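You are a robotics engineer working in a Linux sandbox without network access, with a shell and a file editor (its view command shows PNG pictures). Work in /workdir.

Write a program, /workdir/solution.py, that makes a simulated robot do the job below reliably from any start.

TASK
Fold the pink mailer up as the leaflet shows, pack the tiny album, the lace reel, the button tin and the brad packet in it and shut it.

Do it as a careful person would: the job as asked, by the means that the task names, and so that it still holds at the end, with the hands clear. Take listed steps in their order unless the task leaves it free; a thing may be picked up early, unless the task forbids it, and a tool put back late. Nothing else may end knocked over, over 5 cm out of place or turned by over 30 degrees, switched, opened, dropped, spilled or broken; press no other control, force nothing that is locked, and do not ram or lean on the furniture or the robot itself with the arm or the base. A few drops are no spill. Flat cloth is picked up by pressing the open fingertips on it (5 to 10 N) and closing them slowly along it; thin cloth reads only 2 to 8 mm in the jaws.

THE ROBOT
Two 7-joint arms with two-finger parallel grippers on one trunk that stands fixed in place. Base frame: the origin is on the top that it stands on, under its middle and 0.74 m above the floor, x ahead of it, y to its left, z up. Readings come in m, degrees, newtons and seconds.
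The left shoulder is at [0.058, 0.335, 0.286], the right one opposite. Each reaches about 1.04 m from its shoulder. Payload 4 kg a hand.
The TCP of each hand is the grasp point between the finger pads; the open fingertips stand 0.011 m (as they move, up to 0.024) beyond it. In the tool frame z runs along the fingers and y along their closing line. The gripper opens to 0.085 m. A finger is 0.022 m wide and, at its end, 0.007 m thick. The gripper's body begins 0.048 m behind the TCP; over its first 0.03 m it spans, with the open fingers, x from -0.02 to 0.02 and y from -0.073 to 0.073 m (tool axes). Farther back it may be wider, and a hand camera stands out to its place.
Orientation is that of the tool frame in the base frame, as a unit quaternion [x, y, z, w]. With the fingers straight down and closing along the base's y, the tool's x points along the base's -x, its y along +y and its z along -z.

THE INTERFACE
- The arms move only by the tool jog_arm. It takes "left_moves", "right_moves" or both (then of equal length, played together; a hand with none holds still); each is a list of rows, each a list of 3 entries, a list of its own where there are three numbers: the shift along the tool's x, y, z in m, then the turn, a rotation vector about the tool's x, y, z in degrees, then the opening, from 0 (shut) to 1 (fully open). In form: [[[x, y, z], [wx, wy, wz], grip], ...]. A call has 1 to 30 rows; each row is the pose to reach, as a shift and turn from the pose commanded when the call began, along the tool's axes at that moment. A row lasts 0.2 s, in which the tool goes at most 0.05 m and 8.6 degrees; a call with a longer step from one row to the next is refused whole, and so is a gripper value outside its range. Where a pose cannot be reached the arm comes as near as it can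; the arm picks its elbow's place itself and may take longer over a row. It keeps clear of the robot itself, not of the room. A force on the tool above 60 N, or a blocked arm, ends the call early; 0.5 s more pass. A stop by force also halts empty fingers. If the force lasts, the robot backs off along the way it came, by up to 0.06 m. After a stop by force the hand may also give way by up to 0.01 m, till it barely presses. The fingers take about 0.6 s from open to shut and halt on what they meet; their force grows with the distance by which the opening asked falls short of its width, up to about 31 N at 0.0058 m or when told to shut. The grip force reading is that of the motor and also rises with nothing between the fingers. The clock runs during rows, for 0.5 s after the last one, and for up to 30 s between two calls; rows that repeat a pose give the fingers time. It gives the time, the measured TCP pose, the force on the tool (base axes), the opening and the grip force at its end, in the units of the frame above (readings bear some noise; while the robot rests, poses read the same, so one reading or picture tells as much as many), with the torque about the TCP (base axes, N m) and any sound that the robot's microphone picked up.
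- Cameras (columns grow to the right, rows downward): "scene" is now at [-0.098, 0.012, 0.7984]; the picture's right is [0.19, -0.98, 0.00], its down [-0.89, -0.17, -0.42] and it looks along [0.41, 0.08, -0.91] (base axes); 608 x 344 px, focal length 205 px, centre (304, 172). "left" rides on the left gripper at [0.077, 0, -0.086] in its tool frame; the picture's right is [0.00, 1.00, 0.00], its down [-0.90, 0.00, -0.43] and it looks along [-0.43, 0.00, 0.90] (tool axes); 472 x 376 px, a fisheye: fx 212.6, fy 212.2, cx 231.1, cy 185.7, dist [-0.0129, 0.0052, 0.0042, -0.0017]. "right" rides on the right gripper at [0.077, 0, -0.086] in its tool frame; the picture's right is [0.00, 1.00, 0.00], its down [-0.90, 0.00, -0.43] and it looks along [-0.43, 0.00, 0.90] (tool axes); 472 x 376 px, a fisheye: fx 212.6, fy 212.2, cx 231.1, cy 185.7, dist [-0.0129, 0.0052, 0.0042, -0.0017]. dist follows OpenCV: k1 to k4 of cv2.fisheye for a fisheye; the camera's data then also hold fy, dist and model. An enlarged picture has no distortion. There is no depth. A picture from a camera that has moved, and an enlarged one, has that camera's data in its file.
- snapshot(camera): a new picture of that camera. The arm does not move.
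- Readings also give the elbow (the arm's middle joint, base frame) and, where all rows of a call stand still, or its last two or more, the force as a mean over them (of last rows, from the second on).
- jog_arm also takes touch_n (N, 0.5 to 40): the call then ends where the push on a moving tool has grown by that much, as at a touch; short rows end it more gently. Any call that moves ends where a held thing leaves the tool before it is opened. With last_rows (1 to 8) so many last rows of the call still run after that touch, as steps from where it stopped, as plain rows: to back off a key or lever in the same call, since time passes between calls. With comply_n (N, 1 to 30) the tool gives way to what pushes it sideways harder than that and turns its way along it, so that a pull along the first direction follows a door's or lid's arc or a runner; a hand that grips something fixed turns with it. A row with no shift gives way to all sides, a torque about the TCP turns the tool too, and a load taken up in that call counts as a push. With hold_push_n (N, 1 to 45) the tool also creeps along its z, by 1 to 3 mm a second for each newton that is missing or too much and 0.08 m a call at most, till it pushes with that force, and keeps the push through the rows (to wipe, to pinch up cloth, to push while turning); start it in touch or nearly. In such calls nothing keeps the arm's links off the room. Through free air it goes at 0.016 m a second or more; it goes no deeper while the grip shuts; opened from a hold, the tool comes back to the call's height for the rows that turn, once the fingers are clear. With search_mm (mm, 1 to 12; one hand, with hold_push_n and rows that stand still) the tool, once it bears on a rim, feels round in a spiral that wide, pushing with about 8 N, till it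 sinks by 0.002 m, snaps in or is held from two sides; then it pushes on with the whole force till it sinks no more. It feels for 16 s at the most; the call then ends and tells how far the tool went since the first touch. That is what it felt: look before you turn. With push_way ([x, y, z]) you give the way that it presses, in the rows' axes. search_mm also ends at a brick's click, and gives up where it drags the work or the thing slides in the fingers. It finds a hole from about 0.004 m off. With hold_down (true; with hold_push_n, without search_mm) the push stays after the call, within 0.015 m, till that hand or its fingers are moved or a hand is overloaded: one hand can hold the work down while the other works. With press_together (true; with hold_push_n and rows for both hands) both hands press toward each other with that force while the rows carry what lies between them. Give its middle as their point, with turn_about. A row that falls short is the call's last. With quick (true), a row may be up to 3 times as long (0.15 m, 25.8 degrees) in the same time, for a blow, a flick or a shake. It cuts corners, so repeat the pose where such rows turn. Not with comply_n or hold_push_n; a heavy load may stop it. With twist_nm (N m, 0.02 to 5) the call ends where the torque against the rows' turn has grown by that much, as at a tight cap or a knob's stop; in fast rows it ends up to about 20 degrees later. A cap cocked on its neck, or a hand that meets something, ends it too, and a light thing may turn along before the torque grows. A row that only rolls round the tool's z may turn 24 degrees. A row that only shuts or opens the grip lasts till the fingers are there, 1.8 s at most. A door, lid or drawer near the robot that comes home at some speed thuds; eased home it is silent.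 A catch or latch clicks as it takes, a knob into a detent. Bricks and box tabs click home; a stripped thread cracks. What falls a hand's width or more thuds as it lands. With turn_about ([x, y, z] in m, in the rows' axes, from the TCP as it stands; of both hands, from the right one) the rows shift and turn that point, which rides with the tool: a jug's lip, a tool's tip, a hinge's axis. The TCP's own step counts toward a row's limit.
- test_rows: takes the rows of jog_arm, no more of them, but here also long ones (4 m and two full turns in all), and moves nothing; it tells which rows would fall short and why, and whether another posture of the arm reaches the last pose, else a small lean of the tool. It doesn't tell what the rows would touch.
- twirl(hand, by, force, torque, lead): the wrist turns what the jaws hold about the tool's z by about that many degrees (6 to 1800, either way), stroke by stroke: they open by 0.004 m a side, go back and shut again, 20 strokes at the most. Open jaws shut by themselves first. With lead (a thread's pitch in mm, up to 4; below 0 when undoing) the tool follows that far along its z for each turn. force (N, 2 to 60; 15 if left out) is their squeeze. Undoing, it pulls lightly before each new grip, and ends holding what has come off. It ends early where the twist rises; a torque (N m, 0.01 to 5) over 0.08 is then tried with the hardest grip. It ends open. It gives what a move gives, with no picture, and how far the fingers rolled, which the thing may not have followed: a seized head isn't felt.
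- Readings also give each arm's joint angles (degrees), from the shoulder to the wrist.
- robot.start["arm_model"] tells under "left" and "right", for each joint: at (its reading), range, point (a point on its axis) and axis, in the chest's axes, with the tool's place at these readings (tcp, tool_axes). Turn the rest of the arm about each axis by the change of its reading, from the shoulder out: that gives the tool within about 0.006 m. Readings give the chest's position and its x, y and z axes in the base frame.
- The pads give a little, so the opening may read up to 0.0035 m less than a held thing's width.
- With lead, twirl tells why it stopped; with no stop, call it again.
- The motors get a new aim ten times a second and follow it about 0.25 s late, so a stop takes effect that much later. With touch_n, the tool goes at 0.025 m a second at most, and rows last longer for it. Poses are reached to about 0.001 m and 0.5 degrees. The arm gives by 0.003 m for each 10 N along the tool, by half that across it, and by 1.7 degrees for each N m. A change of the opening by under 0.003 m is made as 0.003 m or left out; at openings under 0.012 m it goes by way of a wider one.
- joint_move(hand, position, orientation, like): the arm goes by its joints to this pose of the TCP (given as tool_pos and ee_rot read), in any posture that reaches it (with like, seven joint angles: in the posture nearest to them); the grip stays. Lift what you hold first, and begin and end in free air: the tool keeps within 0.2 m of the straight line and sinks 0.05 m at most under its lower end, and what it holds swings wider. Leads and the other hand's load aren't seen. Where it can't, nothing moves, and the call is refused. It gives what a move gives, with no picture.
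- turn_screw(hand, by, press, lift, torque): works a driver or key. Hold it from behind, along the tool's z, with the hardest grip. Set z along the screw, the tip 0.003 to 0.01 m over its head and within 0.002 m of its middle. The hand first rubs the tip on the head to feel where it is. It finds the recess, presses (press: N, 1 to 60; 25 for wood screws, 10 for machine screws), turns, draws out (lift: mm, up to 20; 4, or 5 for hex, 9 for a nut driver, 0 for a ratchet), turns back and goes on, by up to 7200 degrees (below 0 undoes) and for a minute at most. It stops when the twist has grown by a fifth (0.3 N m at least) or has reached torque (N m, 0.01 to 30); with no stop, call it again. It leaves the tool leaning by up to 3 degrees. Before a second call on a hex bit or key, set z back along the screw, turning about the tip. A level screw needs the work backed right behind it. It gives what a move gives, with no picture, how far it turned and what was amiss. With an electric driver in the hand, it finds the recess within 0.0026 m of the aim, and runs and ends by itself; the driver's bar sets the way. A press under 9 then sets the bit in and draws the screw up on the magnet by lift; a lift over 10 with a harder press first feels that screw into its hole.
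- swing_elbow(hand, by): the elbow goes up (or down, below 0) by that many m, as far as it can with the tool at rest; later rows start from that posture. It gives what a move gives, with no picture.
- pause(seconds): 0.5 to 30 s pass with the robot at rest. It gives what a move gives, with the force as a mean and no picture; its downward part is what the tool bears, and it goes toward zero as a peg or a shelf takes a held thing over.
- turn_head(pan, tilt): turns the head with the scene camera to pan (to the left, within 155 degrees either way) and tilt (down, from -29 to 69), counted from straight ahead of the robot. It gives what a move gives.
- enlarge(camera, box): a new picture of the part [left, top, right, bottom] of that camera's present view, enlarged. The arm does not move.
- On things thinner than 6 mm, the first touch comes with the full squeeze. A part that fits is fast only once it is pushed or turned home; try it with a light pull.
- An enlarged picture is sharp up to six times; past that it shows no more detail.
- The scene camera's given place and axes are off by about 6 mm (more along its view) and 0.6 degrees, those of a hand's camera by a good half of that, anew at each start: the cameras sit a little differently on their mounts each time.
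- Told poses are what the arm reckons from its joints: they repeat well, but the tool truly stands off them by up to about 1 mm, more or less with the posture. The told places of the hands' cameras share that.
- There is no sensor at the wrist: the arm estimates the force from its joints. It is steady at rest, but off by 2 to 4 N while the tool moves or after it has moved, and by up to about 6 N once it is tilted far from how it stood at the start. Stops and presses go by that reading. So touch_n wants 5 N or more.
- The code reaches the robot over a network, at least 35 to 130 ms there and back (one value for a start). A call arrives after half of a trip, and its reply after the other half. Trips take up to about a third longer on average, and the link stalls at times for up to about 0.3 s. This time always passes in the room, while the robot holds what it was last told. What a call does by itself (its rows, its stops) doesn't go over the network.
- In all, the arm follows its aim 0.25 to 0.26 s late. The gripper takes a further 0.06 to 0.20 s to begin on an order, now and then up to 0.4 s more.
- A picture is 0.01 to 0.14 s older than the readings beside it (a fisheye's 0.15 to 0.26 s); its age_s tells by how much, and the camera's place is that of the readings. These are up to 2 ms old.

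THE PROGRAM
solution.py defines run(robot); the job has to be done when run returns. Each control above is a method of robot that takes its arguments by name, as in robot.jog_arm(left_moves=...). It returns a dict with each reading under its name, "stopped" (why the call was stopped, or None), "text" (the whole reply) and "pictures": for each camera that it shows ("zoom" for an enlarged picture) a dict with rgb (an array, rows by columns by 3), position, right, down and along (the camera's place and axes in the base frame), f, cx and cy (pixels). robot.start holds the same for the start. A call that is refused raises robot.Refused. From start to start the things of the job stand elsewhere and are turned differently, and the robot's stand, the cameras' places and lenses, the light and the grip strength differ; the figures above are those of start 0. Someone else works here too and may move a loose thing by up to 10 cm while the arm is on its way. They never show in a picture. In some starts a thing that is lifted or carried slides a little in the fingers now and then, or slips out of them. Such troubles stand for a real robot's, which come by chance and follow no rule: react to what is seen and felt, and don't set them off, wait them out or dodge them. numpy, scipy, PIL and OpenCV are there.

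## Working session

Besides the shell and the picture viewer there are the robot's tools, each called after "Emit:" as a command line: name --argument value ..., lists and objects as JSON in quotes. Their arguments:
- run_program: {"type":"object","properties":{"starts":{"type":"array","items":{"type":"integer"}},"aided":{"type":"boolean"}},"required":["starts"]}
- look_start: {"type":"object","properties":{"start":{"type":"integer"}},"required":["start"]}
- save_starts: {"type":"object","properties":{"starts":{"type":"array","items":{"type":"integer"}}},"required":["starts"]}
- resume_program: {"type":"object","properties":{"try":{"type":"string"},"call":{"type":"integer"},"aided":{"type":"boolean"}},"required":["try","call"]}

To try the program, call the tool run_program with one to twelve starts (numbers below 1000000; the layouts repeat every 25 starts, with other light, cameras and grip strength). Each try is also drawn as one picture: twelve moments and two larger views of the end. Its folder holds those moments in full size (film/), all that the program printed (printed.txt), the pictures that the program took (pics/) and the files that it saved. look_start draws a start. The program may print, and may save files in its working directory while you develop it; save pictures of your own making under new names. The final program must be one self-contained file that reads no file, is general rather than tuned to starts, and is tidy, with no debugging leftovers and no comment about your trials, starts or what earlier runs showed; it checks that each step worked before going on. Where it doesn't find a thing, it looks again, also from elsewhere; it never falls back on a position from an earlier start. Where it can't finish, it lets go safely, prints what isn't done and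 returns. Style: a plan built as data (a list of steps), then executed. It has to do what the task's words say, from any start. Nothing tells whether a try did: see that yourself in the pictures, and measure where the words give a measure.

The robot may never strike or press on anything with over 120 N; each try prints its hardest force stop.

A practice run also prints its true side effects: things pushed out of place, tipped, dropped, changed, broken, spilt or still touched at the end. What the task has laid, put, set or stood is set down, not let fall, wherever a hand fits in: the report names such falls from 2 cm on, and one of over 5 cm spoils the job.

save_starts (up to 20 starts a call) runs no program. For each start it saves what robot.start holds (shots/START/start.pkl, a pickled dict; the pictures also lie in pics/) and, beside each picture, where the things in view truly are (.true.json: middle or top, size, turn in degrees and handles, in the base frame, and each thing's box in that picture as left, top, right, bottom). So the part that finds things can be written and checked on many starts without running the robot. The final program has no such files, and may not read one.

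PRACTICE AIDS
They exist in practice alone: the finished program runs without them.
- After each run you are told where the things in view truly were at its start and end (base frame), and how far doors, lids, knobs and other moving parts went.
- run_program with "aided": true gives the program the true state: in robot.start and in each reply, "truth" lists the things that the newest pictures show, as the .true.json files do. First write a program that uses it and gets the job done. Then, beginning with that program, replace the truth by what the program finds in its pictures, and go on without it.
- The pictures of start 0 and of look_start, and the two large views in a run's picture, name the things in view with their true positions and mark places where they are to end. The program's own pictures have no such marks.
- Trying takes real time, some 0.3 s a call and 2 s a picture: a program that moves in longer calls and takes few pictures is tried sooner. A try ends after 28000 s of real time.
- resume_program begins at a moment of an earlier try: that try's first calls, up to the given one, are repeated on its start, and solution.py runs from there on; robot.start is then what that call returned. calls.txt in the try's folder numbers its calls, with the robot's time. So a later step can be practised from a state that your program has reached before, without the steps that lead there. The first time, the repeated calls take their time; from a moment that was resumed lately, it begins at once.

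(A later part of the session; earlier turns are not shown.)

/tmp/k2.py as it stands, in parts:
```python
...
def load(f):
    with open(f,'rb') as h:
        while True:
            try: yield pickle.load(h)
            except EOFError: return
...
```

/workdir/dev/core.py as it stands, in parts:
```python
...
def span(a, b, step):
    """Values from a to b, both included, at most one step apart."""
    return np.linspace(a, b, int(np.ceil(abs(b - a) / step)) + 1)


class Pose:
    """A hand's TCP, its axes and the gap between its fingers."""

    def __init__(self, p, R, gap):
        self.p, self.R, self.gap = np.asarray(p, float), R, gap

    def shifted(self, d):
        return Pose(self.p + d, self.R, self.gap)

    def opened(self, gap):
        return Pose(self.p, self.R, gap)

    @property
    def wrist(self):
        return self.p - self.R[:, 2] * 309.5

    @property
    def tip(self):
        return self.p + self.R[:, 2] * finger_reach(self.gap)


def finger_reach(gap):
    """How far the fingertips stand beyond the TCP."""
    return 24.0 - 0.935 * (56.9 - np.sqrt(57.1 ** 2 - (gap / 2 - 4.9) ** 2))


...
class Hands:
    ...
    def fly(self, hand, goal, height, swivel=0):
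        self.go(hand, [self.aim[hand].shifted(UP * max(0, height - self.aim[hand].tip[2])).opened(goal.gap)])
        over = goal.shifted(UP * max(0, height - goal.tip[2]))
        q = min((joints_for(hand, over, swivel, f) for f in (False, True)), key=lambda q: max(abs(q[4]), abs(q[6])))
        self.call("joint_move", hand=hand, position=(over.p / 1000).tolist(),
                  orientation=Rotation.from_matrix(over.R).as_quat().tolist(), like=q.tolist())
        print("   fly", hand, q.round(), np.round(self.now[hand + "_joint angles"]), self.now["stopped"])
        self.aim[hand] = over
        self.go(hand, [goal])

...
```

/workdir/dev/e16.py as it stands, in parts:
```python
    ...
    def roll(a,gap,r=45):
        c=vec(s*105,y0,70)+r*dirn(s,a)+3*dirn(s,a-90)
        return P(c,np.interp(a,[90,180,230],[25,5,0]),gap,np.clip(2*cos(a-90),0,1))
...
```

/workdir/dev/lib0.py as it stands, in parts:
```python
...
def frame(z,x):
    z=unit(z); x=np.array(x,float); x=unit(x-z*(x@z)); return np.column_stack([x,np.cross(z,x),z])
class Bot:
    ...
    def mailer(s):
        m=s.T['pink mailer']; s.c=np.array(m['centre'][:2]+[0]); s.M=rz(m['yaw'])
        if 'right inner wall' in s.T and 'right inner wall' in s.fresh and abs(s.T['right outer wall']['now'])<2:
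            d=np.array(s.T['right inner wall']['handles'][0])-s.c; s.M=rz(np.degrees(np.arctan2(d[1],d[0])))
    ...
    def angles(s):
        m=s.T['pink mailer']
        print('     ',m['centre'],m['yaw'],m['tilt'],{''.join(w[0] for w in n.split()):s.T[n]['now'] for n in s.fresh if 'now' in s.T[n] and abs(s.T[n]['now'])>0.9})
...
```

View /workdir/pics/s.png

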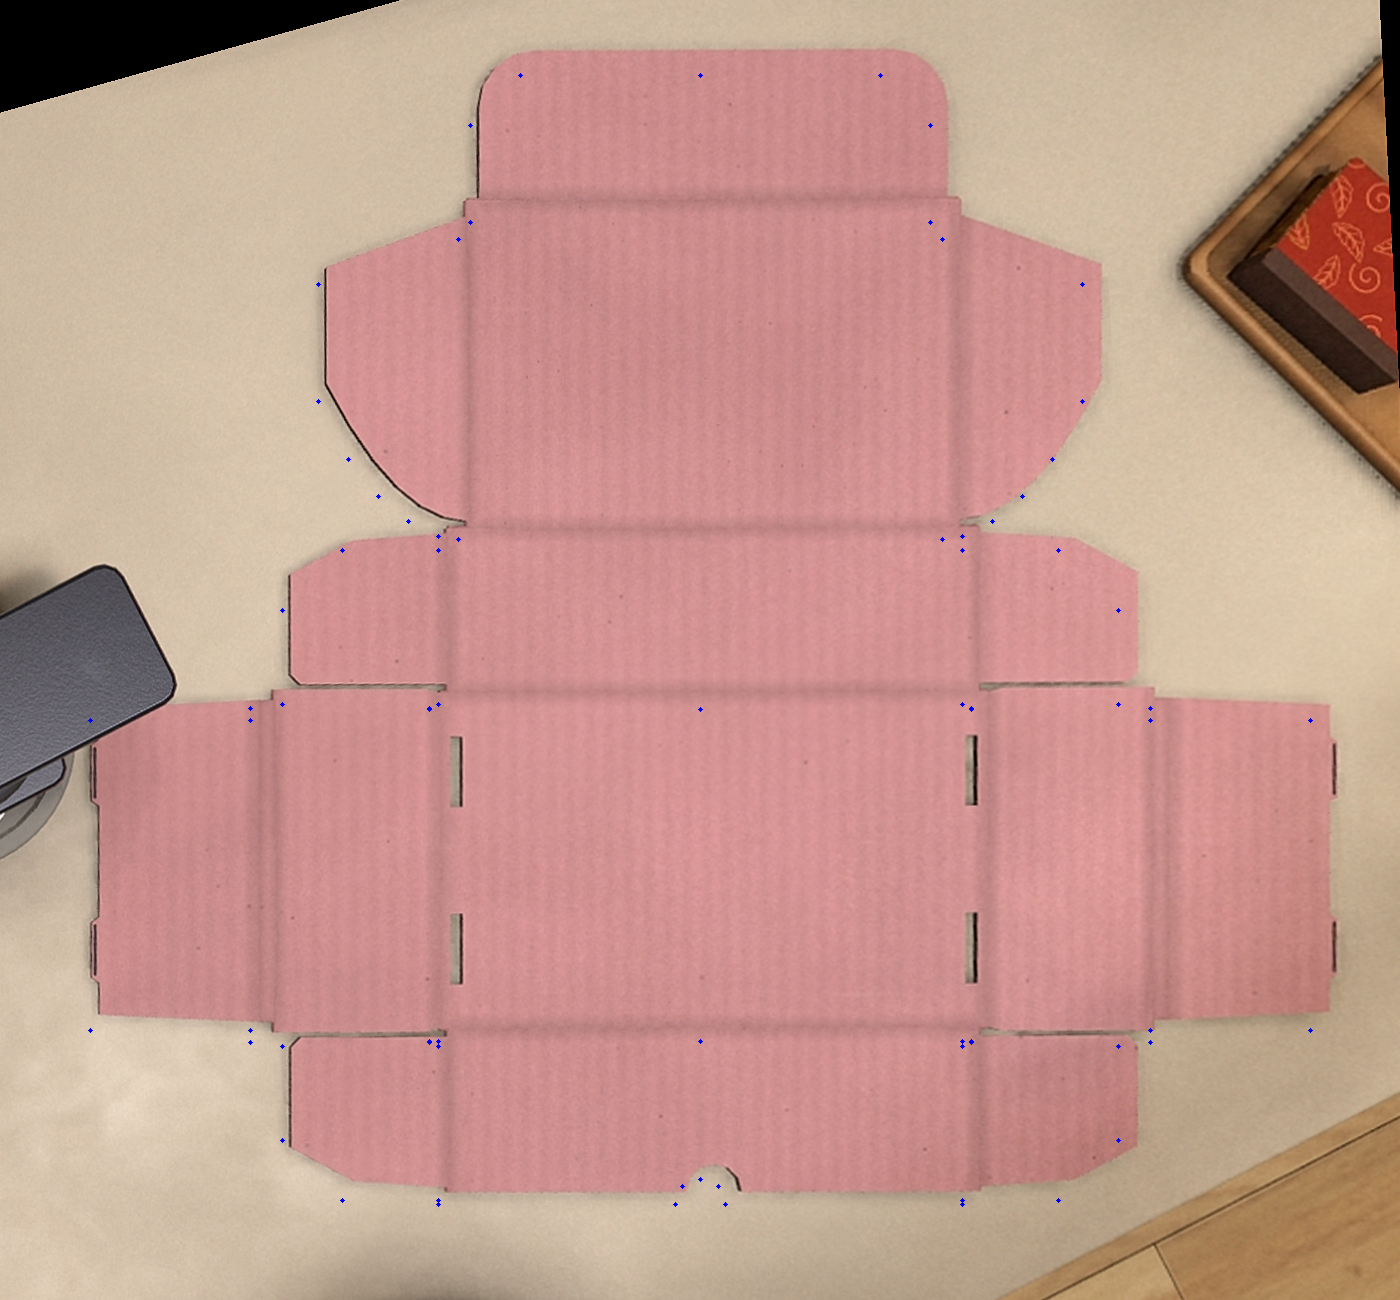

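```bash
mkdir -p /workdir/src && cd /workdir/src && cat > a_basics.py <<'E'
"""Folds the pink mailer, packs the four goods into it and shuts it.

Lengths are in mm and angles in degrees, except at the robot's interface. The mailer's own frame has its
origin under the middle of its floor, x along the front wall, y toward the lid and z up.
"""
import itertools
from dataclasses import dataclass, field

import cv2
import numpy as np
from scipy import ndimage, sparse
from scipy.optimize import least_squares
from scipy.sparse.csgraph import dijkstra
from scipy.spatial import cKDTree
from scipy.spatial.transform import Rotation

X, Y, UP = np.eye(3)
SIDES = {-1: "left", 1: "right"}


class GiveUp(Exception):
    """The job cannot be finished; the text says why."""


# ---------------------------------------------------------------- geometry

def vec(*parts):
    return np.array(parts, float)


def norm(v):
    return np.sqrt(np.einsum("...i,...i", v, v))


def unit(v):
    return v / np.maximum(norm(v), 1e-9)[..., None]


def sin(a):
    return np.sin(np.radians(a))


def cos(a):
    return np.cos(np.radians(a))


def heading(v):
    return np.degrees(np.arctan2(v[..., 1], v[..., 0]))


def toward(a):
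    return np.stack([cos(a), sin(a), 0 * np.asarray(a)], -1)


def wrap(a):
    return (a + 180) % 360 - 180


def turn(axis, angle):
    return Rotation.from_rotvec(unit(axis) * np.radians(angle)).as_matrix()


def span(a, b, step):
    """Values from a to b, both included, at most one step apart."""
    return np.linspace(a, b, int(np.ceil(abs(b - a) / step)) + 1)


def grid(*axes):
    return np.stack(np.meshgrid(*axes, indexing="ij"), -1)


def arc(hinge, out, angle, radius):
    """A point of a flap that lay along `out` and has risen by this angle."""
    return hinge + radius * (out * cos(angle) + UP * sin(angle))


def carry(place, points):
    """Points of a thing in the base frame; its place is (x, y, yaw), or an array of such."""
    place, points = np.asarray(place, float), np.asarray(points, float)
    x, y, yaw = (place[..., i].reshape(place.shape[:-1] + (1,) * (points.ndim - 1)) for i in range(3))
    c, s = cos(yaw), sin(yaw)
    u, v = points[..., 0], points[..., 1]
    return np.stack([x + c * u - s * v, y + s * u + c * v, points[..., 2] + 0 * x], -1)


def uncarry(place, points):
    return (points - place * vec(1, 1, 0)) @ turn(UP, place[2])


def finger_reach(gap):
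    """How far the fingertips stand beyond the TCP."""
    return 24.0 - 0.935 * (56.9 - np.sqrt(57.1 ** 2 - (gap / 2 - 4.9) ** 2))


@dataclass
class Pose:
    """A hand's TCP, its axes and the gap between its fingers."""
    p: np.ndarray
    R: np.ndarray
    gap: float

    def shifted(self, d):
        return Pose(self.p + d, self.R, self.gap)

    def opened(self, gap):
        return Pose(self.p, self.R, gap)

    def at(self, place):
        return Pose(carry(place, self.p), turn(UP, place[2]) @ self.R, self.gap)

    @property
    def tip(self):
        return self.p + self.R[:, 2] * finger_reach(self.gap)


def aimed(tip, fingers, camera, gap=0.0):
    """The pose with the fingertips' middle at tip, the fingers along one way and the camera toward another."""
    z = unit(fingers)
    x = unit(camera - z * (camera @ z))
    return Pose(tip - z * finger_reach(gap), np.column_stack([x, np.cross(z, x), z]), gap)


def tool(tip, camera, gap=0.0, lean=0 * X, pad=None, back=0.0):
    """A hand that points down, with its body leaning toward `lean` by the angle that is its length.

    With `pad`, the point given is not the middle but on the finger that lies that way: on its pad, or `back` behind it.
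    """
    tilt = turn(np.cross(UP, lean), norm(lean))
    pose = aimed(np.asarray(tip, float), tilt @ -UP, tilt @ camera, gap)
    if pad is None:
        return pose
    return pose.shifted(-pose.R[:, 1] * np.sign(pose.R[:, 1] @ pad) * (gap / 2 + back))


def rows_through(start, path, step=48.0):
    """Poses along a path that are near enough to each other for one row each."""
    rows = []
    for a, b in zip([start] + path, path):
        swing = Rotation.from_matrix(a.R.T @ b.R).as_rotvec()
        n = max(1, int(np.ceil(max(norm(b.p - a.p) / step, np.degrees(norm(swing)) / 8.0) - 1e-6)))
        rows += [Pose(a.p + (b.p - a.p) * t, a.R @ Rotation.from_rotvec(swing * t).as_matrix(), b.gap)
                 for t in np.arange(1, n + 1) / n]
    return rows


E
cat > b_arm.py <<'E'
# ---------------------------------------------------------------- the arms

HANDS = ("left", "right")
OTHER = {"left": "right", "right": "left"}
SHOULDER = {"left": vec(60, 330, 286), "right": vec(60, -330, 286)}
MIRROR = {"left": vec(-1, 1, 1, 1, 1, 1, 1), "right": vec(1, 1, -1, 1, -1, 1, -1)}
JOINT_LIMIT = vec(175, 126, 175, 145, 175, 117, 175)
UPPER_ARM, FOREARM, HAND = 421.0, 314.0, 309.5
FULL_GAP = 85.0

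# Balls (x, y, z, radius) that fill a hand, in its tool frame, and the robot's fixed parts, in the base frame.
HAND_BALLS = np.array([(0, 0, 8, 14), (0, 0, -20, 24), (0, 46, -52, 22), (0, -46, -52, 22), (0, 0, -70, 30),
                       (-38, 0, -98, 24), (79, 0, -98, 24), (52, 24, -152, 26), (52, -24, -152, 26),
                       (0, 0, -120, 40), (0, 0, -180, 44), (0, 0, -245, 46), (0, 0, -HAND, 54)], float)
ARM_RADII = np.r_[HAND_BALLS[:, 3], 46, 44, 46, 58, 52, 50, 50]
TRUNK_BALLS = np.array([(0, 0, z, 50) for z in range(40, 760, 60)] + [(-50, 0, 800, 90)], float)
BASE_BALLS = {hand: np.array([(60, SHOULDER[hand][1], z, 55) for z in (40, 100, 160, 220, 286)], float) for hand in HANDS}


def elbow_for(hand, wrist, swivel=0.0):
    """The elbow's place, swung this far from the top about the line from shoulder to wrist."""
    line = wrist - SHOULDER[hand]
    reach, way = norm(line)[..., None], unit(line)
    along = np.clip((UPPER_ARM ** 2 - FOREARM ** 2 + reach ** 2) / (2 * reach), 1 - UPPER_ARM, UPPER_ARM - 1)
    top = unit(UP - way * way[..., 2:])
    side = top * cos(swivel) + np.cross(way, top) * sin(swivel)
    return SHOULDER[hand] + way * along + side * np.sqrt(UPPER_ARM ** 2 - along ** 2)


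def euler_zyz(R, flip):
    a, b, c = np.degrees([np.arctan2(R[1, 2], R[0, 2]), np.arccos(np.clip(R[2, 2], -1, 1)), np.arctan2(R[2, 1], -R[2, 0])])
    return wrap(vec(a + 180, -b, c + 180) if flip else vec(a, b, c))


def joints_for(hand, pose, swivel=0.0, flip=False):
    wrist = pose.p - pose.R[:, 2] * HAND
    elbow = elbow_for(hand, wrist, swivel)
    upper, fore = unit(elbow - SHOULDER[hand]), unit(wrist - elbow)
    hinge = unit(np.cross(upper, fore))
    shoulder, forearm = (np.column_stack([np.cross(hinge, link), hinge, link]) for link in (upper, fore))
    first = min(euler_zyz(shoulder, False), euler_zyz(shoulder, True), key=lambda a: abs(a[2]))
    last = euler_zyz(forearm.T @ pose.R * [-1, -1, 1], flip)
    return np.r_[first, np.degrees(np.arccos(upper @ fore)), last] * MIRROR[hand]


def postures_for(hand, pose):
    return np.array([joints_for(hand, pose, swivel, flip) for flip in (False, True) for swivel in range(-60, 61, 15)])


def chain(hand, joints):
    """The places of the joints and the TCP, the joints' axes and the tool's axes, for arrays of joint angles."""
    c, s = (f(joints * MIRROR[hand])[..., None] for f in (cos, sin))
    x, y, z, p = (np.broadcast_to(v, joints.shape[:-1] + (3,)) for v in (X, Y, UP, SHOULDER[hand]))
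    places, axes = [p], []
    for i, link in enumerate((0, 0, UPPER_ARM, 0, FOREARM, 0, HAND)):
        ci, si = c[..., i, :], s[..., i, :]
        axes.append((y if i % 2 else z) * MIRROR[hand][i])
        if i % 2:
            z, x = ci * z + si * x, ci * x - si * z
        else:
            x, y = ci * x + si * y, ci * y - si * x
        places.append(places[-1] + z * link)
    return np.stack(places, -2), np.stack(axes, -2), np.stack([-x, -y, z], -1)


def follow(hand, joints, rows):
    """The joint angles (posture, row, joint) as the robot jogs through rows with the least joint motion."""
    track = []
    for pose in rows:
        for share in (0.5, 1, 1):
            places, axes, R = chain(hand, joints)
            miss = np.c_[(pose.p - places[:, 7]) / 1000, Rotation.from_matrix(pose.R @ R.transpose(0, 2, 1)).as_rotvec()]
            Jt = np.concatenate([np.cross(axes, places[:, 7:] - places[:, :7]) / 1000, axes], -1)
            push = np.linalg.solve(Jt.transpose(0, 2, 1) @ Jt + 1e-4 * np.eye(6), miss[..., None] * share)
            joints = joints + np.degrees(Jt @ push)[..., 0]
        track.append(joints)
    return np.stack(track, 1)


def arm_balls(hand, joints):
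    """The middles of the balls, of sizes ARM_RADII, that fill an arm."""
    places, _, R = chain(hand, joints)
    elbow, wrist, tcp = (places[..., i, None, :] for i in (3, 5, 7))
    return np.concatenate([tcp + np.einsum("...ij,nj->...ni", R, HAND_BALLS[:, :3]),
                           wrist + (elbow - wrist) * vec(0.25, 0.5, 0.75, 1)[:, None],
                           elbow + (SHOULDER[hand] - elbow) * vec(0.2, 0.45, 0.7)[:, None]], -2)


def gaps(middles, radii, others, other_radii):
    """The least gap between two sets of balls; leading axes broadcast."""
    return (norm(middles[..., :, None, :] - others[..., None, :, :]) - radii[:, None] - other_radii).min((-1, -2))


def self_room(hand, joints):
    """How far an arm is from its joints' stops (3 mm a degree) and from the robot's fixed parts."""
    balls = arm_balls(hand, joints)
    fixed, own = np.r_[TRUNK_BALLS, BASE_BALLS[OTHER[hand]]], BASE_BALLS[hand]
    return np.min([3 * (JOINT_LIMIT - abs(joints)).min(-1), 3 * (abs(joints[..., 3]) - 20),
                   gaps(balls, ARM_RADII, fixed[:, :3], fixed[:, 3]),
                   gaps(balls[..., :-5, :], ARM_RADII[:-5], own[:, :3], own[:, 3])], 0)


def rough_arm(hand, tcp, fingers):
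    """For arrays of TCPs and finger directions: a quick self_room with the elbow on top, and balls of 48 mm along the arm."""
    wrist = tcp - fingers * HAND
    elbow = elbow_for(hand, wrist)
    reach = norm(wrist - SHOULDER[hand])
    bend = np.degrees(np.arccos(np.clip((unit(wrist - elbow) * fingers).sum(-1), -1, 1)))
    balls = np.stack([tcp - fingers * 170, wrist, (wrist + elbow) / 2, elbow], -2)
    posts = [norm(balls[..., :3, :2]).min(-1) - 98] + [norm(balls[..., :2, :2] - s[:2]).min(-1) - 110 for s in SHOULDER.values()]
    return np.min([reach - 250, 2 * (718 - reach), 3 * (116 - bend)] + posts, 0), balls


E
cat > c_mailer.py <<'E'
# ---------------------------------------------------------------- the mailer

CARD = 3.0


def both_halves(half):
    return half + [(-x, y) for x, y in half[::-1]]


def make_panels():
    """For each panel: the panel it hangs on, a point of its crease, the way it lies from there, and its flat outline."""
    panels = {
        "floor": (None, (0, 0), Y, both_halves([(108.4, -66.5), (108.4, 66.5)])),
        "front wall": ("floor", (0, -66.5), -Y,
                       both_halves([(106.5, -66.5), (106.5, -131.5), (11, -131.5), (8, -124), (1, -121)])),
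        "back wall": ("floor", (0, 66.5), Y, both_halves([(106.5, 66.5), (106.5, 131.5)])),
        "lid": ("back wall", (0, 131.5), Y, both_halves([(98.5, 131.5), (98.5, 262)])),
        "tuck": ("lid", (0, 261.2), Y, both_halves([(93, 261.2), (93, 300), (90, 311), (82, 318.5), (71, 321.5)])),
    }
    ear = [(105, 69.5), (165, 69.5), (168.3, 73), (168.3, 113.5), (144, 127), (105, 130)]
    wing = [(97, 134), (107, 136), (117, 140.5), (129, 151), (141, 166.5), (153.7, 189.5), (153.7, 236), (97, 256.5)]
    for s, side in SIDES.items():
        for name, parent, crease, outline in (
                ("front ear", "front wall", 105, [(x, -y) for x, y in ear]),
                ("back ear", "back wall", 105, ear),
                ("outer wall", "floor", 108.4, [(108.4, -68), (173.2, -68), (173.2, 68), (108.4, 68)]),
                ("wall top", side + " outer wall", 173.2, [(173.2, -64), (180, -64), (180, 64), (173.2, 64)]),
                ("inner wall", side + " wall top", 180, [(180, -64), (244.5, -61), (244.5, 61), (180, 64)]),
                ("wing", "lid", 97, wing)):
            panels[f"{side} {name}"] = (parent, (s * crease, 0), s * X, [(s * x, y) for x, y in outline])
    return panels


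def rim_of(outline, step=7.0):
    """Points along an outline, counter-clockwise, with their outward directions; corners have none."""
    corners = np.c_[outline, np.zeros(len(outline))]
    if np.cross(corners, np.roll(corners, -1, 0))[:, 2].sum() < 0:
        corners = corners[::-1]
    points, outward = [], []
    for a, b in zip(corners, np.roll(corners, -1, 0)):
        for t in span(0, 1, step / norm(b - a))[:-1]:
            points.append(a + (b - a) * t)
            outward.append(np.cross(unit(b - a), UP) * (t > 0))
    return np.array(points), np.array(outward)


def face_of(outline, step=18.0):
    """Points spread over the inside of an outline."""
    outline = np.float32(outline)
    points = grid(*(span(a + 3, b - 3, step) for a, b in zip(outline.min(0), outline.max(0))), [0]).reshape(-1, 3)
    return points[[cv2.pointPolygonTest(outline, (x, y), True) > 2 for x, y, _ in points]]


PANELS = make_panels()
RIMS = {name: rim_of(panel[3]) for name, panel in PANELS.items()}
FACES = {name: face_of(panel[3]) for name, panel in PANELS.items()}
FLAT = dict.fromkeys(PANELS, 0.0)


def folded(angles):
    """For each panel the turn and shift that bring its flat points to their place in the mailer's frame."""
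    frames = {None: (np.eye(3), UP * CARD / 2)}
    for name, (parent, crease, out, _) in PANELS.items():
        R, t = frames[parent]
        fold, crease = turn(np.cross(out, UP), angles[name]), vec(*crease, 0)
        frames[name] = (R @ fold, t + R @ (crease - fold @ crease))
    del frames[None]
    return frames


def cloud(angles, names=PANELS):
    """Points all over the named panels, in the mailer's frame."""
    return np.concatenate([FACES[name] @ R.T + t for name, (R, t) in folded(angles).items() if name in names])


def outline_cloud(angles):
    return np.concatenate([RIMS[name][0][::4] @ R.T + t for name, (R, t) in folded(angles).items()])


E
cd /workdir; cat runs/073*/pics/$(ls runs/073*/pics | grep zoom.json | head -1); echo; cat runs/073*/pics/$(ls runs/073*/pics | grep scene.json | tail -1); echo
cat > /tmp/c.py <<'E'
import pickle,json,numpy as np
exec(''.join(open(f'src/{n}.py').read() for n in ('a_basics','b_arm','c_mailer')))
for s in range(25):
    st=pickle.load(open(f'shots/{s}/start.pkl','rb')); c=st['pictures']['scene']
    m=[t for t in json.load(open(f'shots/{s}/pics/000_scene.true.json'))['things'] if t['name']=='pink mailer']
    if not m: continue
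    m=m[0]; pl=vec(m['centre'][0]*1000,m['centre'][1]*1000,m['yaw'])
    def col(P):
        d=carry(pl,P)/1000-c['position']; z=d@c['along']; u=c['cx']+c['f']*(d@c['right'])/z; v=c['cy']+c['f']*(d@c['down'])/z
        return np.median(c['rgb'][np.clip(v,0,343).astype(int),u.astype(int)],0)
    a=col(cloud(FLAT)); b=col(np.array([(x,y,0) for x in (-210,-230,210,230) for y in (100,120,140,170)]))
    p=lambda a:(a[0]+a[2]-2*a[1])/a.sum()
    print(s,a,b,round(p(a),3),round(p(b),3),np.log(a[2]/a[1]).round(2),np.log(b[2]/b[1]).round(2),st['head pan, tilt'],np.round(st['left_tool_pos'],2),np.round(st['right_tool_pos'],2),round(c['f']))
E
python3 /tmp/c.py
```

```text
{"position": [-0.0953, 0.0014, 0.7998], "right": [0.0202, -0.9998, 0.0001], "down": [-0.8963, -0.0182, -0.443], "along": [0.4429, 0.0089, -0.8965], "f": 747.3, "cx": 287.1, "cy": 318.9, "age_s": 0.018}
{"position": [-0.0953, 0.0014, 0.7998], "right": [0.0202, -0.9998, 0.0001], "down": [-0.8963, -0.0182, -0.443], "along": [0.4429, 0.0089, -0.8965], "f": 221.3, "cx": 304.0, "cy": 172.0, "age_s": 0.018}
0 [209. 143. 141.] [236.5 210.5 184. ] 0.13 -0.001 -0.01 -0.13 [11.0, 65.0] [0.45 0.3  0.24] [ 0.45 -0.09  0.28] 205
1 [182. 137. 136.] [126.  121.5 104.5] 0.097 -0.036 -0.01 -0.15 [9.1, 66.0] [0.45 0.37 0.34] [0.38 0.02 0.27] 255
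2 [247. 175. 162.] [255.  245.5 210. ] 0.101 -0.037 -0.08 -0.16 [4.7, 62.3] [0.45 0.31 0.3 ] [ 0.45 -0.08  0.29] 269
3 [190. 136. 127.] [220.  206.5 173. ] 0.099 -0.033 -0.07 -0.18 [11.0, 66.7] [0.43 0.16 0.29] [ 0.5  -0.21  0.29] 252
4 [200. 146. 142.] [221.5 212.5 187.5] 0.102 -0.026 -0.03 -0.13 [1.5, 64.1] [0.43 0.16 0.28] [ 0.44 -0.14  0.27] 206
5 [204. 141. 131.] [164. 143. 116.] 0.111 -0.014 -0.07 -0.21 [12.4, 67.6] [0.4  0.37 0.28] [0.38 0.   0.26] 241
6 [242. 193. 197.] [255.  255.  251.5] 0.084 -0.005 0.02 -0.01 [-8.9, 60.1] [0.46 0.55 0.34] [0.38 0.01 0.33] 274
7 [196. 141. 129.] [229.5 216.  185.5] 0.092 -0.027 -0.09 -0.15 [-20.1, 68.7] [0.54 0.08 0.31] [ 0.37 -0.28  0.34] 225
8 [226. 162. 151.] [203.5 185.5 154. ] 0.098 -0.025 -0.07 -0.19 [-2.3, 63.7] [0.47 0.27 0.32] [ 0.44 -0.12  0.32] 232
9 [182. 133. 132.] [163. 154. 133.] 0.107 -0.027 -0.01 -0.15 [-22.9, 68.8] [0.49 0.24 0.33] [ 0.5  -0.22  0.31] 275
10 [252. 188. 181.] [202.5 187.  158.5] 0.092 -0.024 -0.04 -0.17 [-27.8, 64.2] [0.42 0.19 0.28] [ 0.41 -0.22  0.28] 230
11 [192. 146. 147.] [223.  218.5 197. ] 0.097 -0.027 0.01 -0.1 [4.3, 66.7] [0.44 0.51 0.28] [0.37 0.05 0.32] 240
12 [224. 148. 136.] [214.  181.  149.5] 0.126 0.003 -0.08 -0.19 [-17.0, 66.9] [0.41 0.21 0.33] [ 0.5  -0.21  0.29] 235
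13 [213. 148. 136.] [203.5 185.  158.5] 0.107 -0.015 -0.08 -0.15 [1.2, 63.7] [0.46 0.29 0.33] [ 0.37 -0.03  0.33] 221
14 [178. 128. 120.] [225.5 215.  183. ] 0.099 -0.034 -0.06 -0.16 [12.5, 65.8] [0.43 0.53 0.3 ] [0.38 0.02 0.29] 255
15 [187. 131. 123.] [217.5 201.  170. ] 0.109 -0.025 -0.06 -0.17 [-8.9, 59.8] [0.57 0.35 0.26] [ 0.46 -0.05  0.24] 236
16 [183. 131. 134.] [198.  189.  169.5] 0.123 -0.019 0.02 -0.11 [7.7, 68.3] [0.53 0.29 0.26] [ 0.43 -0.16  0.27] 279
17 [202. 142. 132.] [204.5 188.5 162. ] 0.105 -0.019 -0.07 -0.15 [11.7, 65.3] [0.45 0.1  0.28] [ 0.5  -0.22  0.25] 232
18 [225. 158. 157.] [228.5 209.  182. ] 0.122 -0.012 -0.01 -0.14 [-24.0, 58.5] [0.54 0.01 0.31] [ 0.5  -0.34  0.24] 253
19 [208. 153. 144.] [195.5 176.5 149.5] 0.091 -0.015 -0.06 -0.17 [0.0, 60.1] [0.42 0.19 0.3 ] [ 0.44 -0.13  0.25] 208
20 [197. 141. 136.] [226.  212.5 185. ] 0.108 -0.022 -0.04 -0.14 [-8.5, 61.2] [0.5  0.21 0.3 ] [ 0.5  -0.21  0.28] 260
21 [207. 154. 147.] [228.5 221.  191. ] 0.091 -0.035 -0.05 -0.15 [-21.4, 55.5] [0.42 0.2  0.31] [ 0.5  -0.21  0.24] 258
22 [223. 158. 154.] [169.  169.5 179.5] 0.114 0.018 -0.03 0.06 [-0.5, 67.5] [0.39 0.24 0.34] [ 0.45 -0.09  0.27] 206
23 [185. 144. 134.] [205.5 192.  164. ] 0.067 -0.026 -0.07 -0.16 [-36.5, 60.0] [0.54 0.09 0.25] [ 0.45 -0.31  0.3 ] 237
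24 [220. 165. 161.] [234.  226.5 205.5] 0.093 -0.02 -0.02 -0.1 [12.0, 60.7] [0.44 0.45 0.33] [0.38 0.   0.31] 220
```

```bash
cd /workdir/src && cat > d_vision.py <<'E'
# ---------------------------------------------------------------- pictures

PINK = 0.05


class Picture:
    """A picture with its camera. A mount error is a shift and a turn in the camera's own axes."""

    def __init__(self, data, mount, balls):
        self.data, self.mount = data, mount
        self.rgb = cv2.GaussianBlur(data["rgb"].astype(np.float32), (0, 0), 0.7) + 4
        self.pink = self.rgb @ np.float32([1, -2, 1]) / self.rgb.sum(-1)
        self.warm = np.log(self.rgb[..., 0] / self.rgb[..., 2])
        self.eye, axes = self.camera(mount)
        self.clear = np.ones(self.pink.shape, np.float32)
        for ball, (u, v) in zip(balls, self.pixels(balls[:, :3])):
            depth = (ball[:3] - self.eye) @ axes[:, 2]
            if depth > 2 * ball[3] + 25:
                cv2.circle(self.clear, (int(u), int(v)), int(data["f"] * (ball[3] + 6) / depth), 0, -1)

    def camera(self, mount):
        axes = np.column_stack([self.data[k] for k in ("right", "down", "along")])
        return 1000 * np.array(self.data["position"]) + axes @ mount[:3], axes @ turn(mount[3:], norm(mount[3:]))

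    def pixels(self, points, mount=None):
        eye, axes = self.camera(self.mount if mount is None else mount)
        d, data = (points - eye) @ axes, self.data
        if "dist" in data:
            angle = np.arctan2(norm(d[..., :2]), d[..., 2])[..., None]
            flat = unit(d[..., :2]) * angle * np.polyval(np.r_[data["dist"][::-1], 1], angle ** 2)
        else:
            flat = d[..., :2] / np.maximum(d[..., 2:], 1)
        return flat * vec(data["f"], data.get("fy", data["f"])) + vec(data["cx"], data["cy"]) - 0.5

    def scale(self, point):
        """Pixels to a mm at this point."""
        return self.data["f"] / norm(point - self.eye)

    def step_down(self, image, pixels, normals, reach):
        """Where the image falls most along each normal, within reach: how far on, and the levels before and after."""
        offsets = np.arange(-np.ceil(reach) - 3, np.ceil(reach) + 3.1, 0.5)
        line = pixels[:, None] + normals[:, None] * offsets[:, None]
        sideways = normals[:, None, ::-1] * [1, -1]
        profile = np.mean([sample(image, line + sideways * k) for k in (-1.5, 0, 1.5)], 0)
        fall = profile[:, 4:-8] - profile[:, 8:-4]
        i, n = fall[:, 1:-1].argmax(1) + 1, np.arange(len(pixels))
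        before, at, after = (fall[n, i + k] for k in (-1, 0, 1))
        nudge = np.clip((after - before) / (2 * np.maximum(2 * at - before - after, 1e-9)), -1, 1)
        return offsets[i + 6] + nudge / 2, profile[n, i], profile[n, i + 12]


def sample(image, pixels):
    """The image's values at these pixels, or 0 outside it."""
    return ndimage.map_coordinates(image, [pixels[..., 1], pixels[..., 0]], order=1)


def solve(residuals, guess, prior, spread):
    """Robust Gauss-Newton steps; residuals are in mm. Returns the values and how uncertain each stays."""
    for _ in range(3):
        r = residuals(guess)
        J = np.column_stack([(residuals(guess + d) - r) / 0.05 for d in 0.05 * np.eye(len(guess))])
        weight = 1 / (1 + (r / max(0.6, 1.5 * np.median(abs(r)))) ** 2) / 4
        normal = J.T @ (J * weight[:, None]) + np.diag(spread ** -2.0)
        guess = guess - np.linalg.solve(normal, J.T @ (weight * r) + (guess - prior) / spread ** 2)
    return guess, np.sqrt(np.diag(np.linalg.inv(normal)))


# ---------------------------------------------------------------- seeing the mailer

def stencil(outline):
    image = np.zeros((660, 660), np.uint8)
    return cv2.fillPoly(image, [np.int32(np.round(outline)) + 330], 1).astype(bool)


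STENCILS = {name: stencil(panel[3]) for name, panel in PANELS.items()}
RIM_PANEL = np.concatenate([[name] * len(RIMS[name][0]) for name in PANELS])


def first_hit(frames, eye, points):
    """How far beyond each point the ray from the eye first meets the card; all in the mailer's frame."""
    nearest = np.full(len(points), np.inf)
    for name, (R, t) in frames.items():
        start, way = (eye - t) @ R, unit(points - eye) @ R
        length = -start[2] / np.where(abs(way[:, 2]) < 1e-6, 1e-6, way[:, 2])
        u, v = np.clip(np.round(start[:2] + way[:, :2] * length[:, None]) + 330, 0, 659).astype(int).T
        nearest = np.where(STENCILS[name][v, u], np.minimum(nearest, length), nearest)
    return nearest - norm(points - eye)


def rims(frames, eye):
    """The rims of the faces that are turned to the eye, and which way is outward as the eye sees it."""
    points, outward = [], []
    for name, (R, t) in frames.items():
        flat, out = RIMS[name]
        points.append((flat + UP * np.sign((eye - t) @ R[:, 2]) * CARD / 2) @ R.T + t)
        across = unit(np.cross(np.cross(UP, out) @ R.T, points[-1] - eye))
        outward.append(across * np.sign(np.sum(across * (out @ R.T), 1, keepdims=True)))
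    return np.concatenate(points), np.concatenate(outward)


def outline_match(picture, place, angles, reach):
    """Finds the pink outline near where it should be.

    Returns a function of place, angles and mount that tells how far off its points are, and the share that was found.
    """
    frames, eye = folded(angles), uncarry(place, picture.eye)
    points, outward = rims(frames, eye)
    free = np.all([np.isinf(first_hit(frames, eye, points + outward * d)) for d in (3, 4 + reach / 2)], 0)
    pixels = picture.pixels(carry(place, points))
    chosen = np.flatnonzero(free & (norm(outward) > 0.5) & (sample(picture.clear, pixels) > 0.5))
    normals = picture.pixels(carry(place, points + outward))[chosen] - pixels[chosen]
    scale, normals = norm(normals), unit(normals)
    offset, inside, outside = picture.step_down(picture.pink, pixels[chosen], normals, reach * picture.scale(place * vec(1, 1, 0)))
    good = (inside > PINK) & (outside < inside - 0.05) & (abs(offset) < reach * scale + 0.5)
    seen = pixels[chosen] + normals * offset[:, None]

    def misses(place, angles_now=angles, mount=None):
        now = points if angles_now is angles else rims(folded(angles_now), eye)[0]
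        return (np.sum((picture.pixels(carry(place, now[chosen]), mount) - seen) * normals, 1) / scale)[good]

    misses.panels, misses.index = RIM_PANEL[chosen][good], chosen[good]
    return misses, good.sum() / max(len(good), 30)


def search_mailer(picture, angles, near=None):
    """The place at which the mailer, so folded, lies most in the pink; anywhere, or within a hand's width of `near`."""
    red, green, blue = cv2.split(picture.rgb)
    pink = np.clip((picture.pink - PINK) / 0.04 + 0.5, 0, 1) * (blue > 0.8 * green) * (red < 2.2 * green)
    pink = np.maximum(pink, 0.6 * (1 - picture.clear))
    points = cloud(angles)
    if near is None:
        cells = grid(span(0, 750, 10), span(-600, 600, 10), [0])
        density = ndimage.gaussian_filter(sample(pink * picture.clear, picture.pixels(cells)), 10)
        best, turns = cells.reshape(-1, 3)[density.argmax()], 180
    else:
        best, turns = near, 40
    for reach, swing, step, thin in ((140, turns, 20, 5), (21, 10, 7, 2), (6, 3, 2, 1)):
        places = best + grid(span(-reach, reach, step), span(-reach, reach, step), span(-swing, swing, step / 2)).reshape(-1, 3)
        blurred = cv2.GaussianBlur(pink, (0, 0), max(0.5, 0.7 * step * picture.scale(best * vec(1, 1, 0))))
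        score = sample(blurred, picture.pixels(carry(places, points[::thin]))).mean(1)
        best = places[score.argmax()]
    return best


def calibrate(looks, cameras):
    """Fits the cameras' mounts to looks at the flat mailer. A look is (rough place, {camera: picture}).

    Returns the mounts and the place in the last look.
    """
    n = len(cameras)
    values = prior = np.r_[np.zeros(6 * n), np.concatenate([place for place, _ in looks])]
    spread = np.r_[np.concatenate([np.repeat([6, 0.6] if c == "scene" else [3.5, 0.35], 3) for c in cameras]),
                   np.full(3 * len(looks), 50)]

    def unpack(values):
        return dict(zip(cameras, values[:6 * n].reshape(-1, 6))), values[6 * n:].reshape(-1, 3)

    for reach in (22, 12, 6, 3, 2):
        mounts, places = unpack(values)
        matches = []
        for i, (_, pictures) in enumerate(looks):
            for camera, picture in pictures.items():
                picture.mount = mounts[camera]
                matches.append((i, camera, outline_match(picture, places[i], FLAT, reach)[0]))

        def residuals(values):
            mounts, places = unpack(values)
            return np.concatenate([misses(places[i], mount=mounts[camera]) for i, camera, misses in matches])

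        values = solve(residuals, values, prior, spread)[0]
    mounts, places = unpack(values)
    return mounts, places[-1]


# ---------------------------------------------------------------- seeing the table

class Table:
    """The table's edge beside the flat mailer, and how far each spot is from the other things on the table."""
    CELL, CORNER = 5.0, vec(-300, -800)

    def __init__(self, picture, place):
        cells = grid(*(c + self.CELL * np.arange(n) for c, n in zip(self.CORNER, (240, 320))), [0])
        pixels = picture.pixels(cells)
        beyond = ndimage.distance_transform_edt(~np.any(list(STENCILS.values()), 0))
        local = uncarry(place, cells)[..., :2] + 330
        from_mailer = ndimage.map_coordinates(beyond, [local[..., 1], local[..., 0]], order=1, cval=99)
        known = (sample(picture.clear, pixels) > 0.99) & (from_mailer > 8)
        warm = sample(picture.warm, pixels)
        self.tint = np.percentile(warm[known & (from_mailer < 50)], 40)
        wood = warm > max(self.tint, 0.18) + 0.25
        self.find_edge(picture, cells, np.where(wood, 1, -1) * known * (norm(cells - place * vec(1, 1, 0)) < 480))
        shade = np.log(sample(picture.rgb[..., 1], pixels) + 1)
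        marked = abs(shade - ndimage.median_filter(shade, 7)) > 0.12
        things = ndimage.binary_opening(wood & known, np.ones((2, 2))) | (marked & ndimage.binary_erosion(known, iterations=2))
        things = ndimage.binary_closing(things & (self.inside(cells) > 12), np.ones((9, 9))) & (from_mailer > 4)
        self.things = ndimage.binary_opening(ndimage.binary_fill_holes(things), np.ones((5, 5)))
        self.free = self.CELL * (ndimage.distance_transform_edt(~self.things) - ndimage.distance_transform_edt(self.things))

    def find_edge(self, picture, cells, votes):
        best = 0
        for out in toward(np.arange(-180, 180, 1.5)):
            profile = np.bincount(np.int32((cells @ out).ravel() / 5 + 300), votes.ravel(), 600)
            contrast = np.convolve(profile, np.r_[np.ones(10), -np.ones(10)], "same")
            if contrast.max() > best:
                best, self.out, self.offset = contrast.max(), out, 5 * (contrast.argmax() - 300)
        along = np.cross(UP, self.out)
        middle = np.mean(cells[votes != 0] @ along)
        for reach in (14, 6):
            marks = span(middle - 450, middle + 450, 6)
            points = self.out * self.offset + along * marks[:, None]
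            pixels = picture.pixels(points)
            normals = picture.pixels(points + self.out) - pixels
            offset, inner, outer = picture.step_down(-picture.warm, pixels, unit(normals), reach * norm(normals).mean())
            good = (inner - outer > 0.25) & (sample(picture.clear, pixels) > 0.5)
            good &= sample(picture.pink, pixels - 8 * normals) < PINK
            if good.sum() < 20:
                raise GiveUp("the table's edge was not found")
            miss = (offset / norm(normals))[good]
            shift, slope = solve(lambda v: v[0] + v[1] * marks[good] / 100 - miss, vec(0, 0), 0, vec(50, 50))[0]
            self.out, self.offset = unit(self.out - along * slope / 100), self.offset + shift
            along = np.cross(UP, self.out)

    def inside(self, points):
        """How far points lie within the edge."""
        return self.offset - points @ self.out

    def room(self, points):
        """How far points lie from the other things."""
        i, j = np.moveaxis(np.int32((points[..., :2] - self.CORNER) / self.CELL + 0.5), -1, 0)
        return self.free[np.clip(i, 0, self.free.shape[0] - 1), np.clip(j, 0, self.free.shape[1] - 1)]


E
cd /workdir; cat > dev/load.py <<'E'
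import pickle,json,glob,sys,time
import numpy as np
def source(parts=None):
    fs=sorted(glob.glob('/workdir/src/[a-z]_*.py'))
    return ''.join(open(f).read() for f in fs if parts is None or f.split('/')[-1][0] in parts)
E
cat > /tmp/c.py <<'E'
exec(open('dev/load.py').read()); exec(source('abcd'))
ims=[]
for s in range(25):
    st=pickle.load(open(f'shots/{s}/start.pkl','rb'))
    m=[t for t in json.load(open(f'shots/{s}/pics/000_scene.true.json'))['things'] if t['name']=='pink mailer'][0]
    pl=vec(m['centre'][0]*1000,m['centre'][1]*1000,m['yaw'])
    balls=np.concatenate([np.c_[arm_balls(h,np.array(st[h+'_joint angles'])),ARM_RADII] for h in HANDS]+[TRUNK_BALLS]+list(BASE_BALLS.values()))
    P={c:Picture(st['pictures'][c],np.zeros(6),balls) for c in ('scene','left','right')}
    t0=time.time(); g=search_mailer(P['scene'],FLAT); t1=time.time()
    mounts,p=calibrate([(g,P)],list(P)); t2=time.time()
    T=Table(P['scene'],p); t3=time.time()
    d=p-pl; d[2]=wrap(d[2]); e=g-pl; e[2]=wrap(e[2])
    print(s,e.round(0),d.round(1),[round(outline_match(P[c],p,FLAT,2)[1],2) for c in P],round(heading(T.out),1),round(T.offset),round(T.tint,2),np.diff([t0,t1,t2,t3]).round(1))
    cells=grid(*(c + T.CELL * np.arange(n) for c, n in zip(T.CORNER, (240, 320))), [0]); px=P['scene'].pixels(cells).astype('f')
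    im=cv2.remap(st['pictures']['scene']['rgb'][:,:,::-1].copy(),px[...,0],px[...,1],1)
    im[sample(P['scene'].clear,px)<.5]//=2
    im[T.things,0]=255; im[abs(T.inside(cells))<2.5]=(0,255,0)
    im=im[::-1,::-1].copy(); cv2.putText(im,str(s),(5,20),0,.6,(0,255,255),1); ims.append(im)
cv2.imwrite('pics/s.png',np.vstack([np.hstack(ims[i*5:i*5+5]) for i in range(5)]))
E
python3 /tmp/c.py
```

```text
Traceback (most recent call last):
  File "/tmp/c.py", line 11, in <module>
    T=Table(P['scene'],p); t3=time.time()
  File "<string>", line 528, in __init__
  File "<string>", line 554, in find_edge
GiveUp: the table's edge was not found
```

View /workdir/pics/s.png

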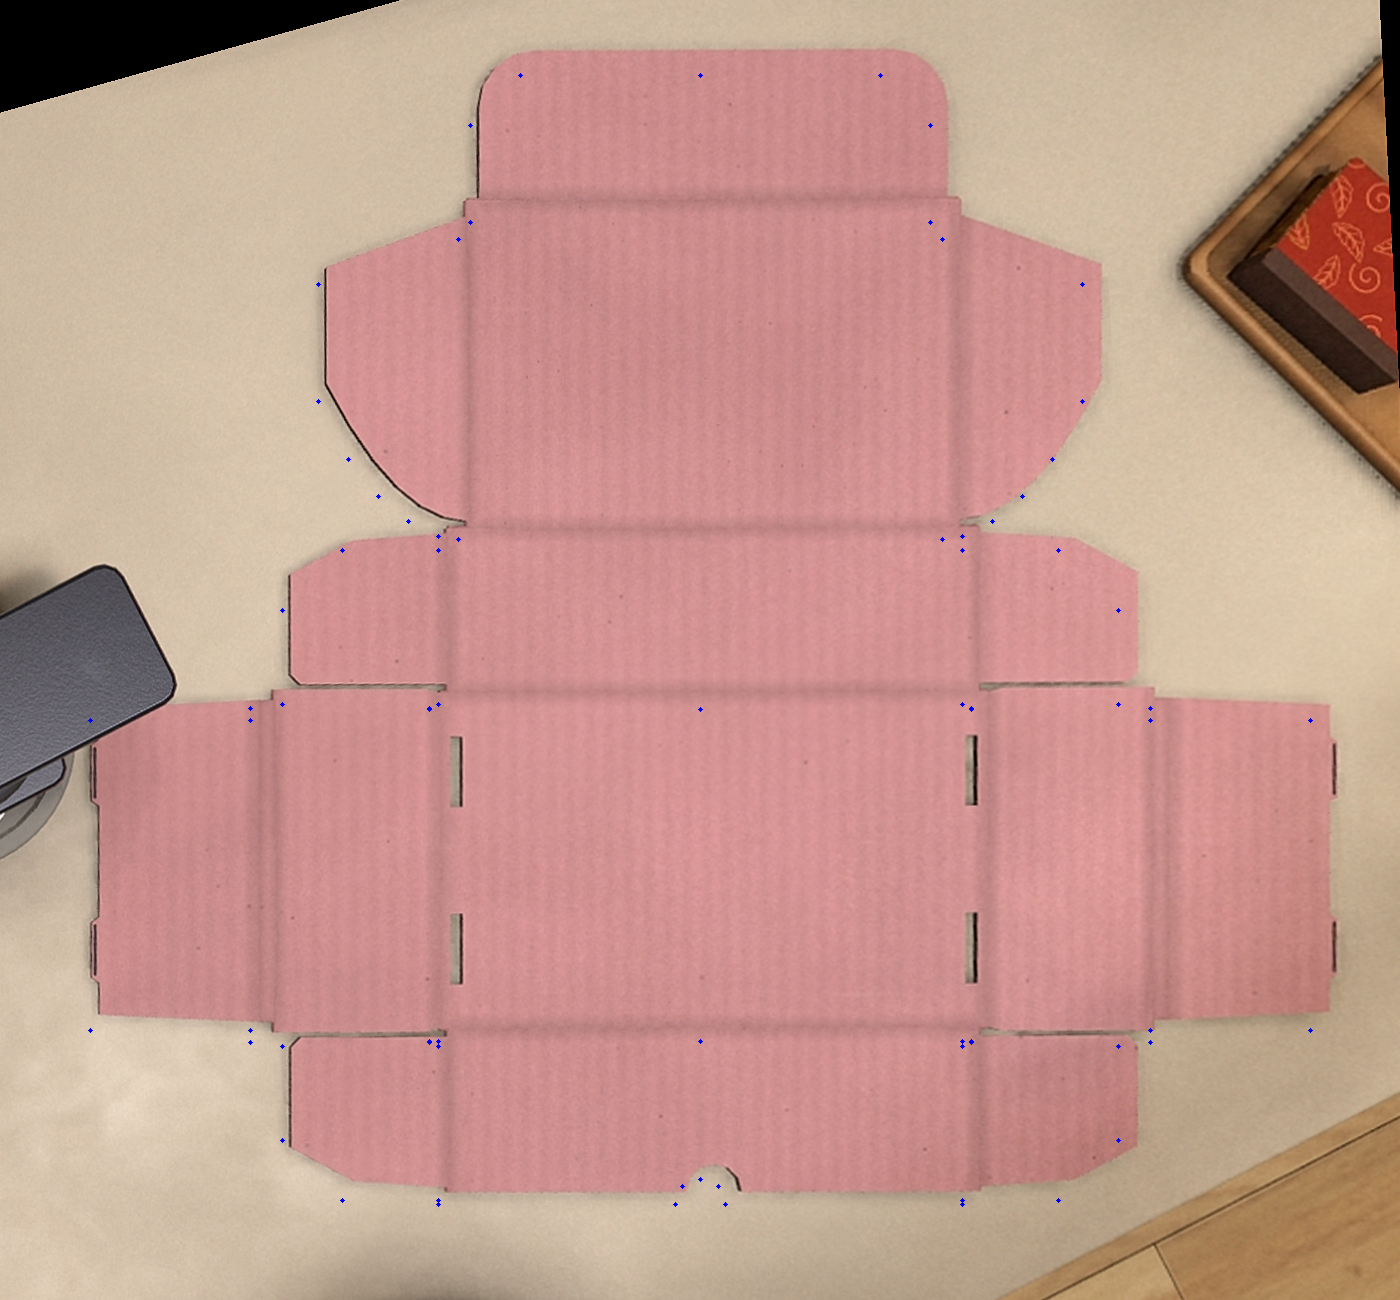

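```bash
cd /workdir; cat > /tmp/d.py <<'E'
exec(open('dev/load.py').read()); exec(source('abcd').replace('        middle = np.mean','        print(best,self.out,self.offset,self.tint,(votes>0).sum(),(votes<0).sum())\n        middle = np.mean').replace('            if good.sum() < 20','            print(good.sum(),(inner-outer).round(2)[::8],sample(picture.pink, pixels - 8 * normals).round(2)[::8])\n            if good.sum() < 20'))
s=0
st=pickle.load(open(f'shots/{s}/start.pkl','rb'))
balls=np.concatenate([np.c_[arm_balls(h,np.array(st[h+'_joint angles'])),ARM_RADII] for h in HANDS]+[TRUNK_BALLS]+list(BASE_BALLS.values()))
P={c:Picture(st['pictures'][c],np.zeros(6),balls) for c in ('scene','left','right')}
g=search_mailer(P['scene'],FLAT); print(g,P['scene'].clear.mean())
for h in HANDS: print(chain(h,np.array(st[h+'_joint angles']))[0][[3,7]],st[h+'_elbow'],st[h+'_tool_pos'])
mounts,p=calibrate([(g,P)],list(P)); print(p,mounts)
T=Table(P['scene'],p)
E
python3 /tmp/d.py
```

```text
[ 309.         -195.          127.66666667] 0.6960488
[[191.86306899 397.47774153 680.08106455]
 [461.50732837 301.67997149 241.34947181]] [0.1849, 0.402, 0.6809] [0.4532, 0.2995, 0.244]
[[ 231.43610159 -296.98661038  669.09369504]
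 [ 455.57041228  -92.90332652  276.10243785]] [0.2299, -0.3041, 0.6698] [0.4497, -0.0949, 0.2781]
[ 313.80532087 -195.22024054  127.79379643] {'scene': array([-4.28363798, -0.7580111 , -9.01434873,  0.09646114,  0.20199368,
       -0.61165216]), 'left': array([-0.45907222, -1.19303272, -0.5917853 ,  0.15358424, -0.0964558 ,
        0.11061071]), 'right': array([-0.7559886 ,  5.10239837, -4.59296582, -0.04432406, -0.28470254,
       -0.09864308])}
812.0 [0.66913061 0.74314483 0.        ] -45 0.24369529 1328 6816
8 [ 0.28  0.09 -0.    0.14  0.12  0.01  0.    0.    0.02  0.01  0.04  0.12
  0.01  0.01  0.   -0.06  0.03  0.06  0.19] [ 0.   -0.   -0.    0.    0.    0.13  0.14  0.13  0.14  0.14  0.1  -0.
 -0.    0.    0.    0.02  0.05  0.14  0.01]Traceback (most recent call last):
  File "/tmp/d.py", line 9, in <module>
    T=Table(P['scene'],p)
  File "<string>", line 528, in __init__
  File "<string>", line 556, in find_edge
GiveUp: the table's edge was not found
```

```bash
cd /workdir; python3 - <<'E'
p='src/d_vision.py'; s=open(p).read()
s=s.replace("""            contrast = np.convolve(profile, np.r_[np.ones(10), -np.ones(10)], "same")
""","""            band = np.convolve(profile, np.ones(8))[:600]
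            contrast = np.maximum(np.roll(band, -7), 0) * np.maximum(-np.roll(band, 1), 0)
""")
open(p,'w').write(s)
E
sed -i 's/^    T=Table(P\[.scene.\],p); t3=time.time()/    P["scene"]=Picture(st["pictures"]["scene"],mounts["scene"],balls[balls[:,0]<330]); T=Table(P["scene"],p); t3=time.time()/' /tmp/c.py; python3 /tmp/c.py
```

```text
Traceback (most recent call last):
  File "/tmp/c.py", line 11, in <module>
    P["scene"]=Picture(st["pictures"]["scene"],mounts["scene"],balls[balls[:,0]<330]); T=Table(P["scene"],p); t3=time.time()
                                                                                         ~~~~~^^^^^^^^^^^^^^
  File "<string>", line 531, in __init__
RuntimeError: structure and input must have same dimensionality
```

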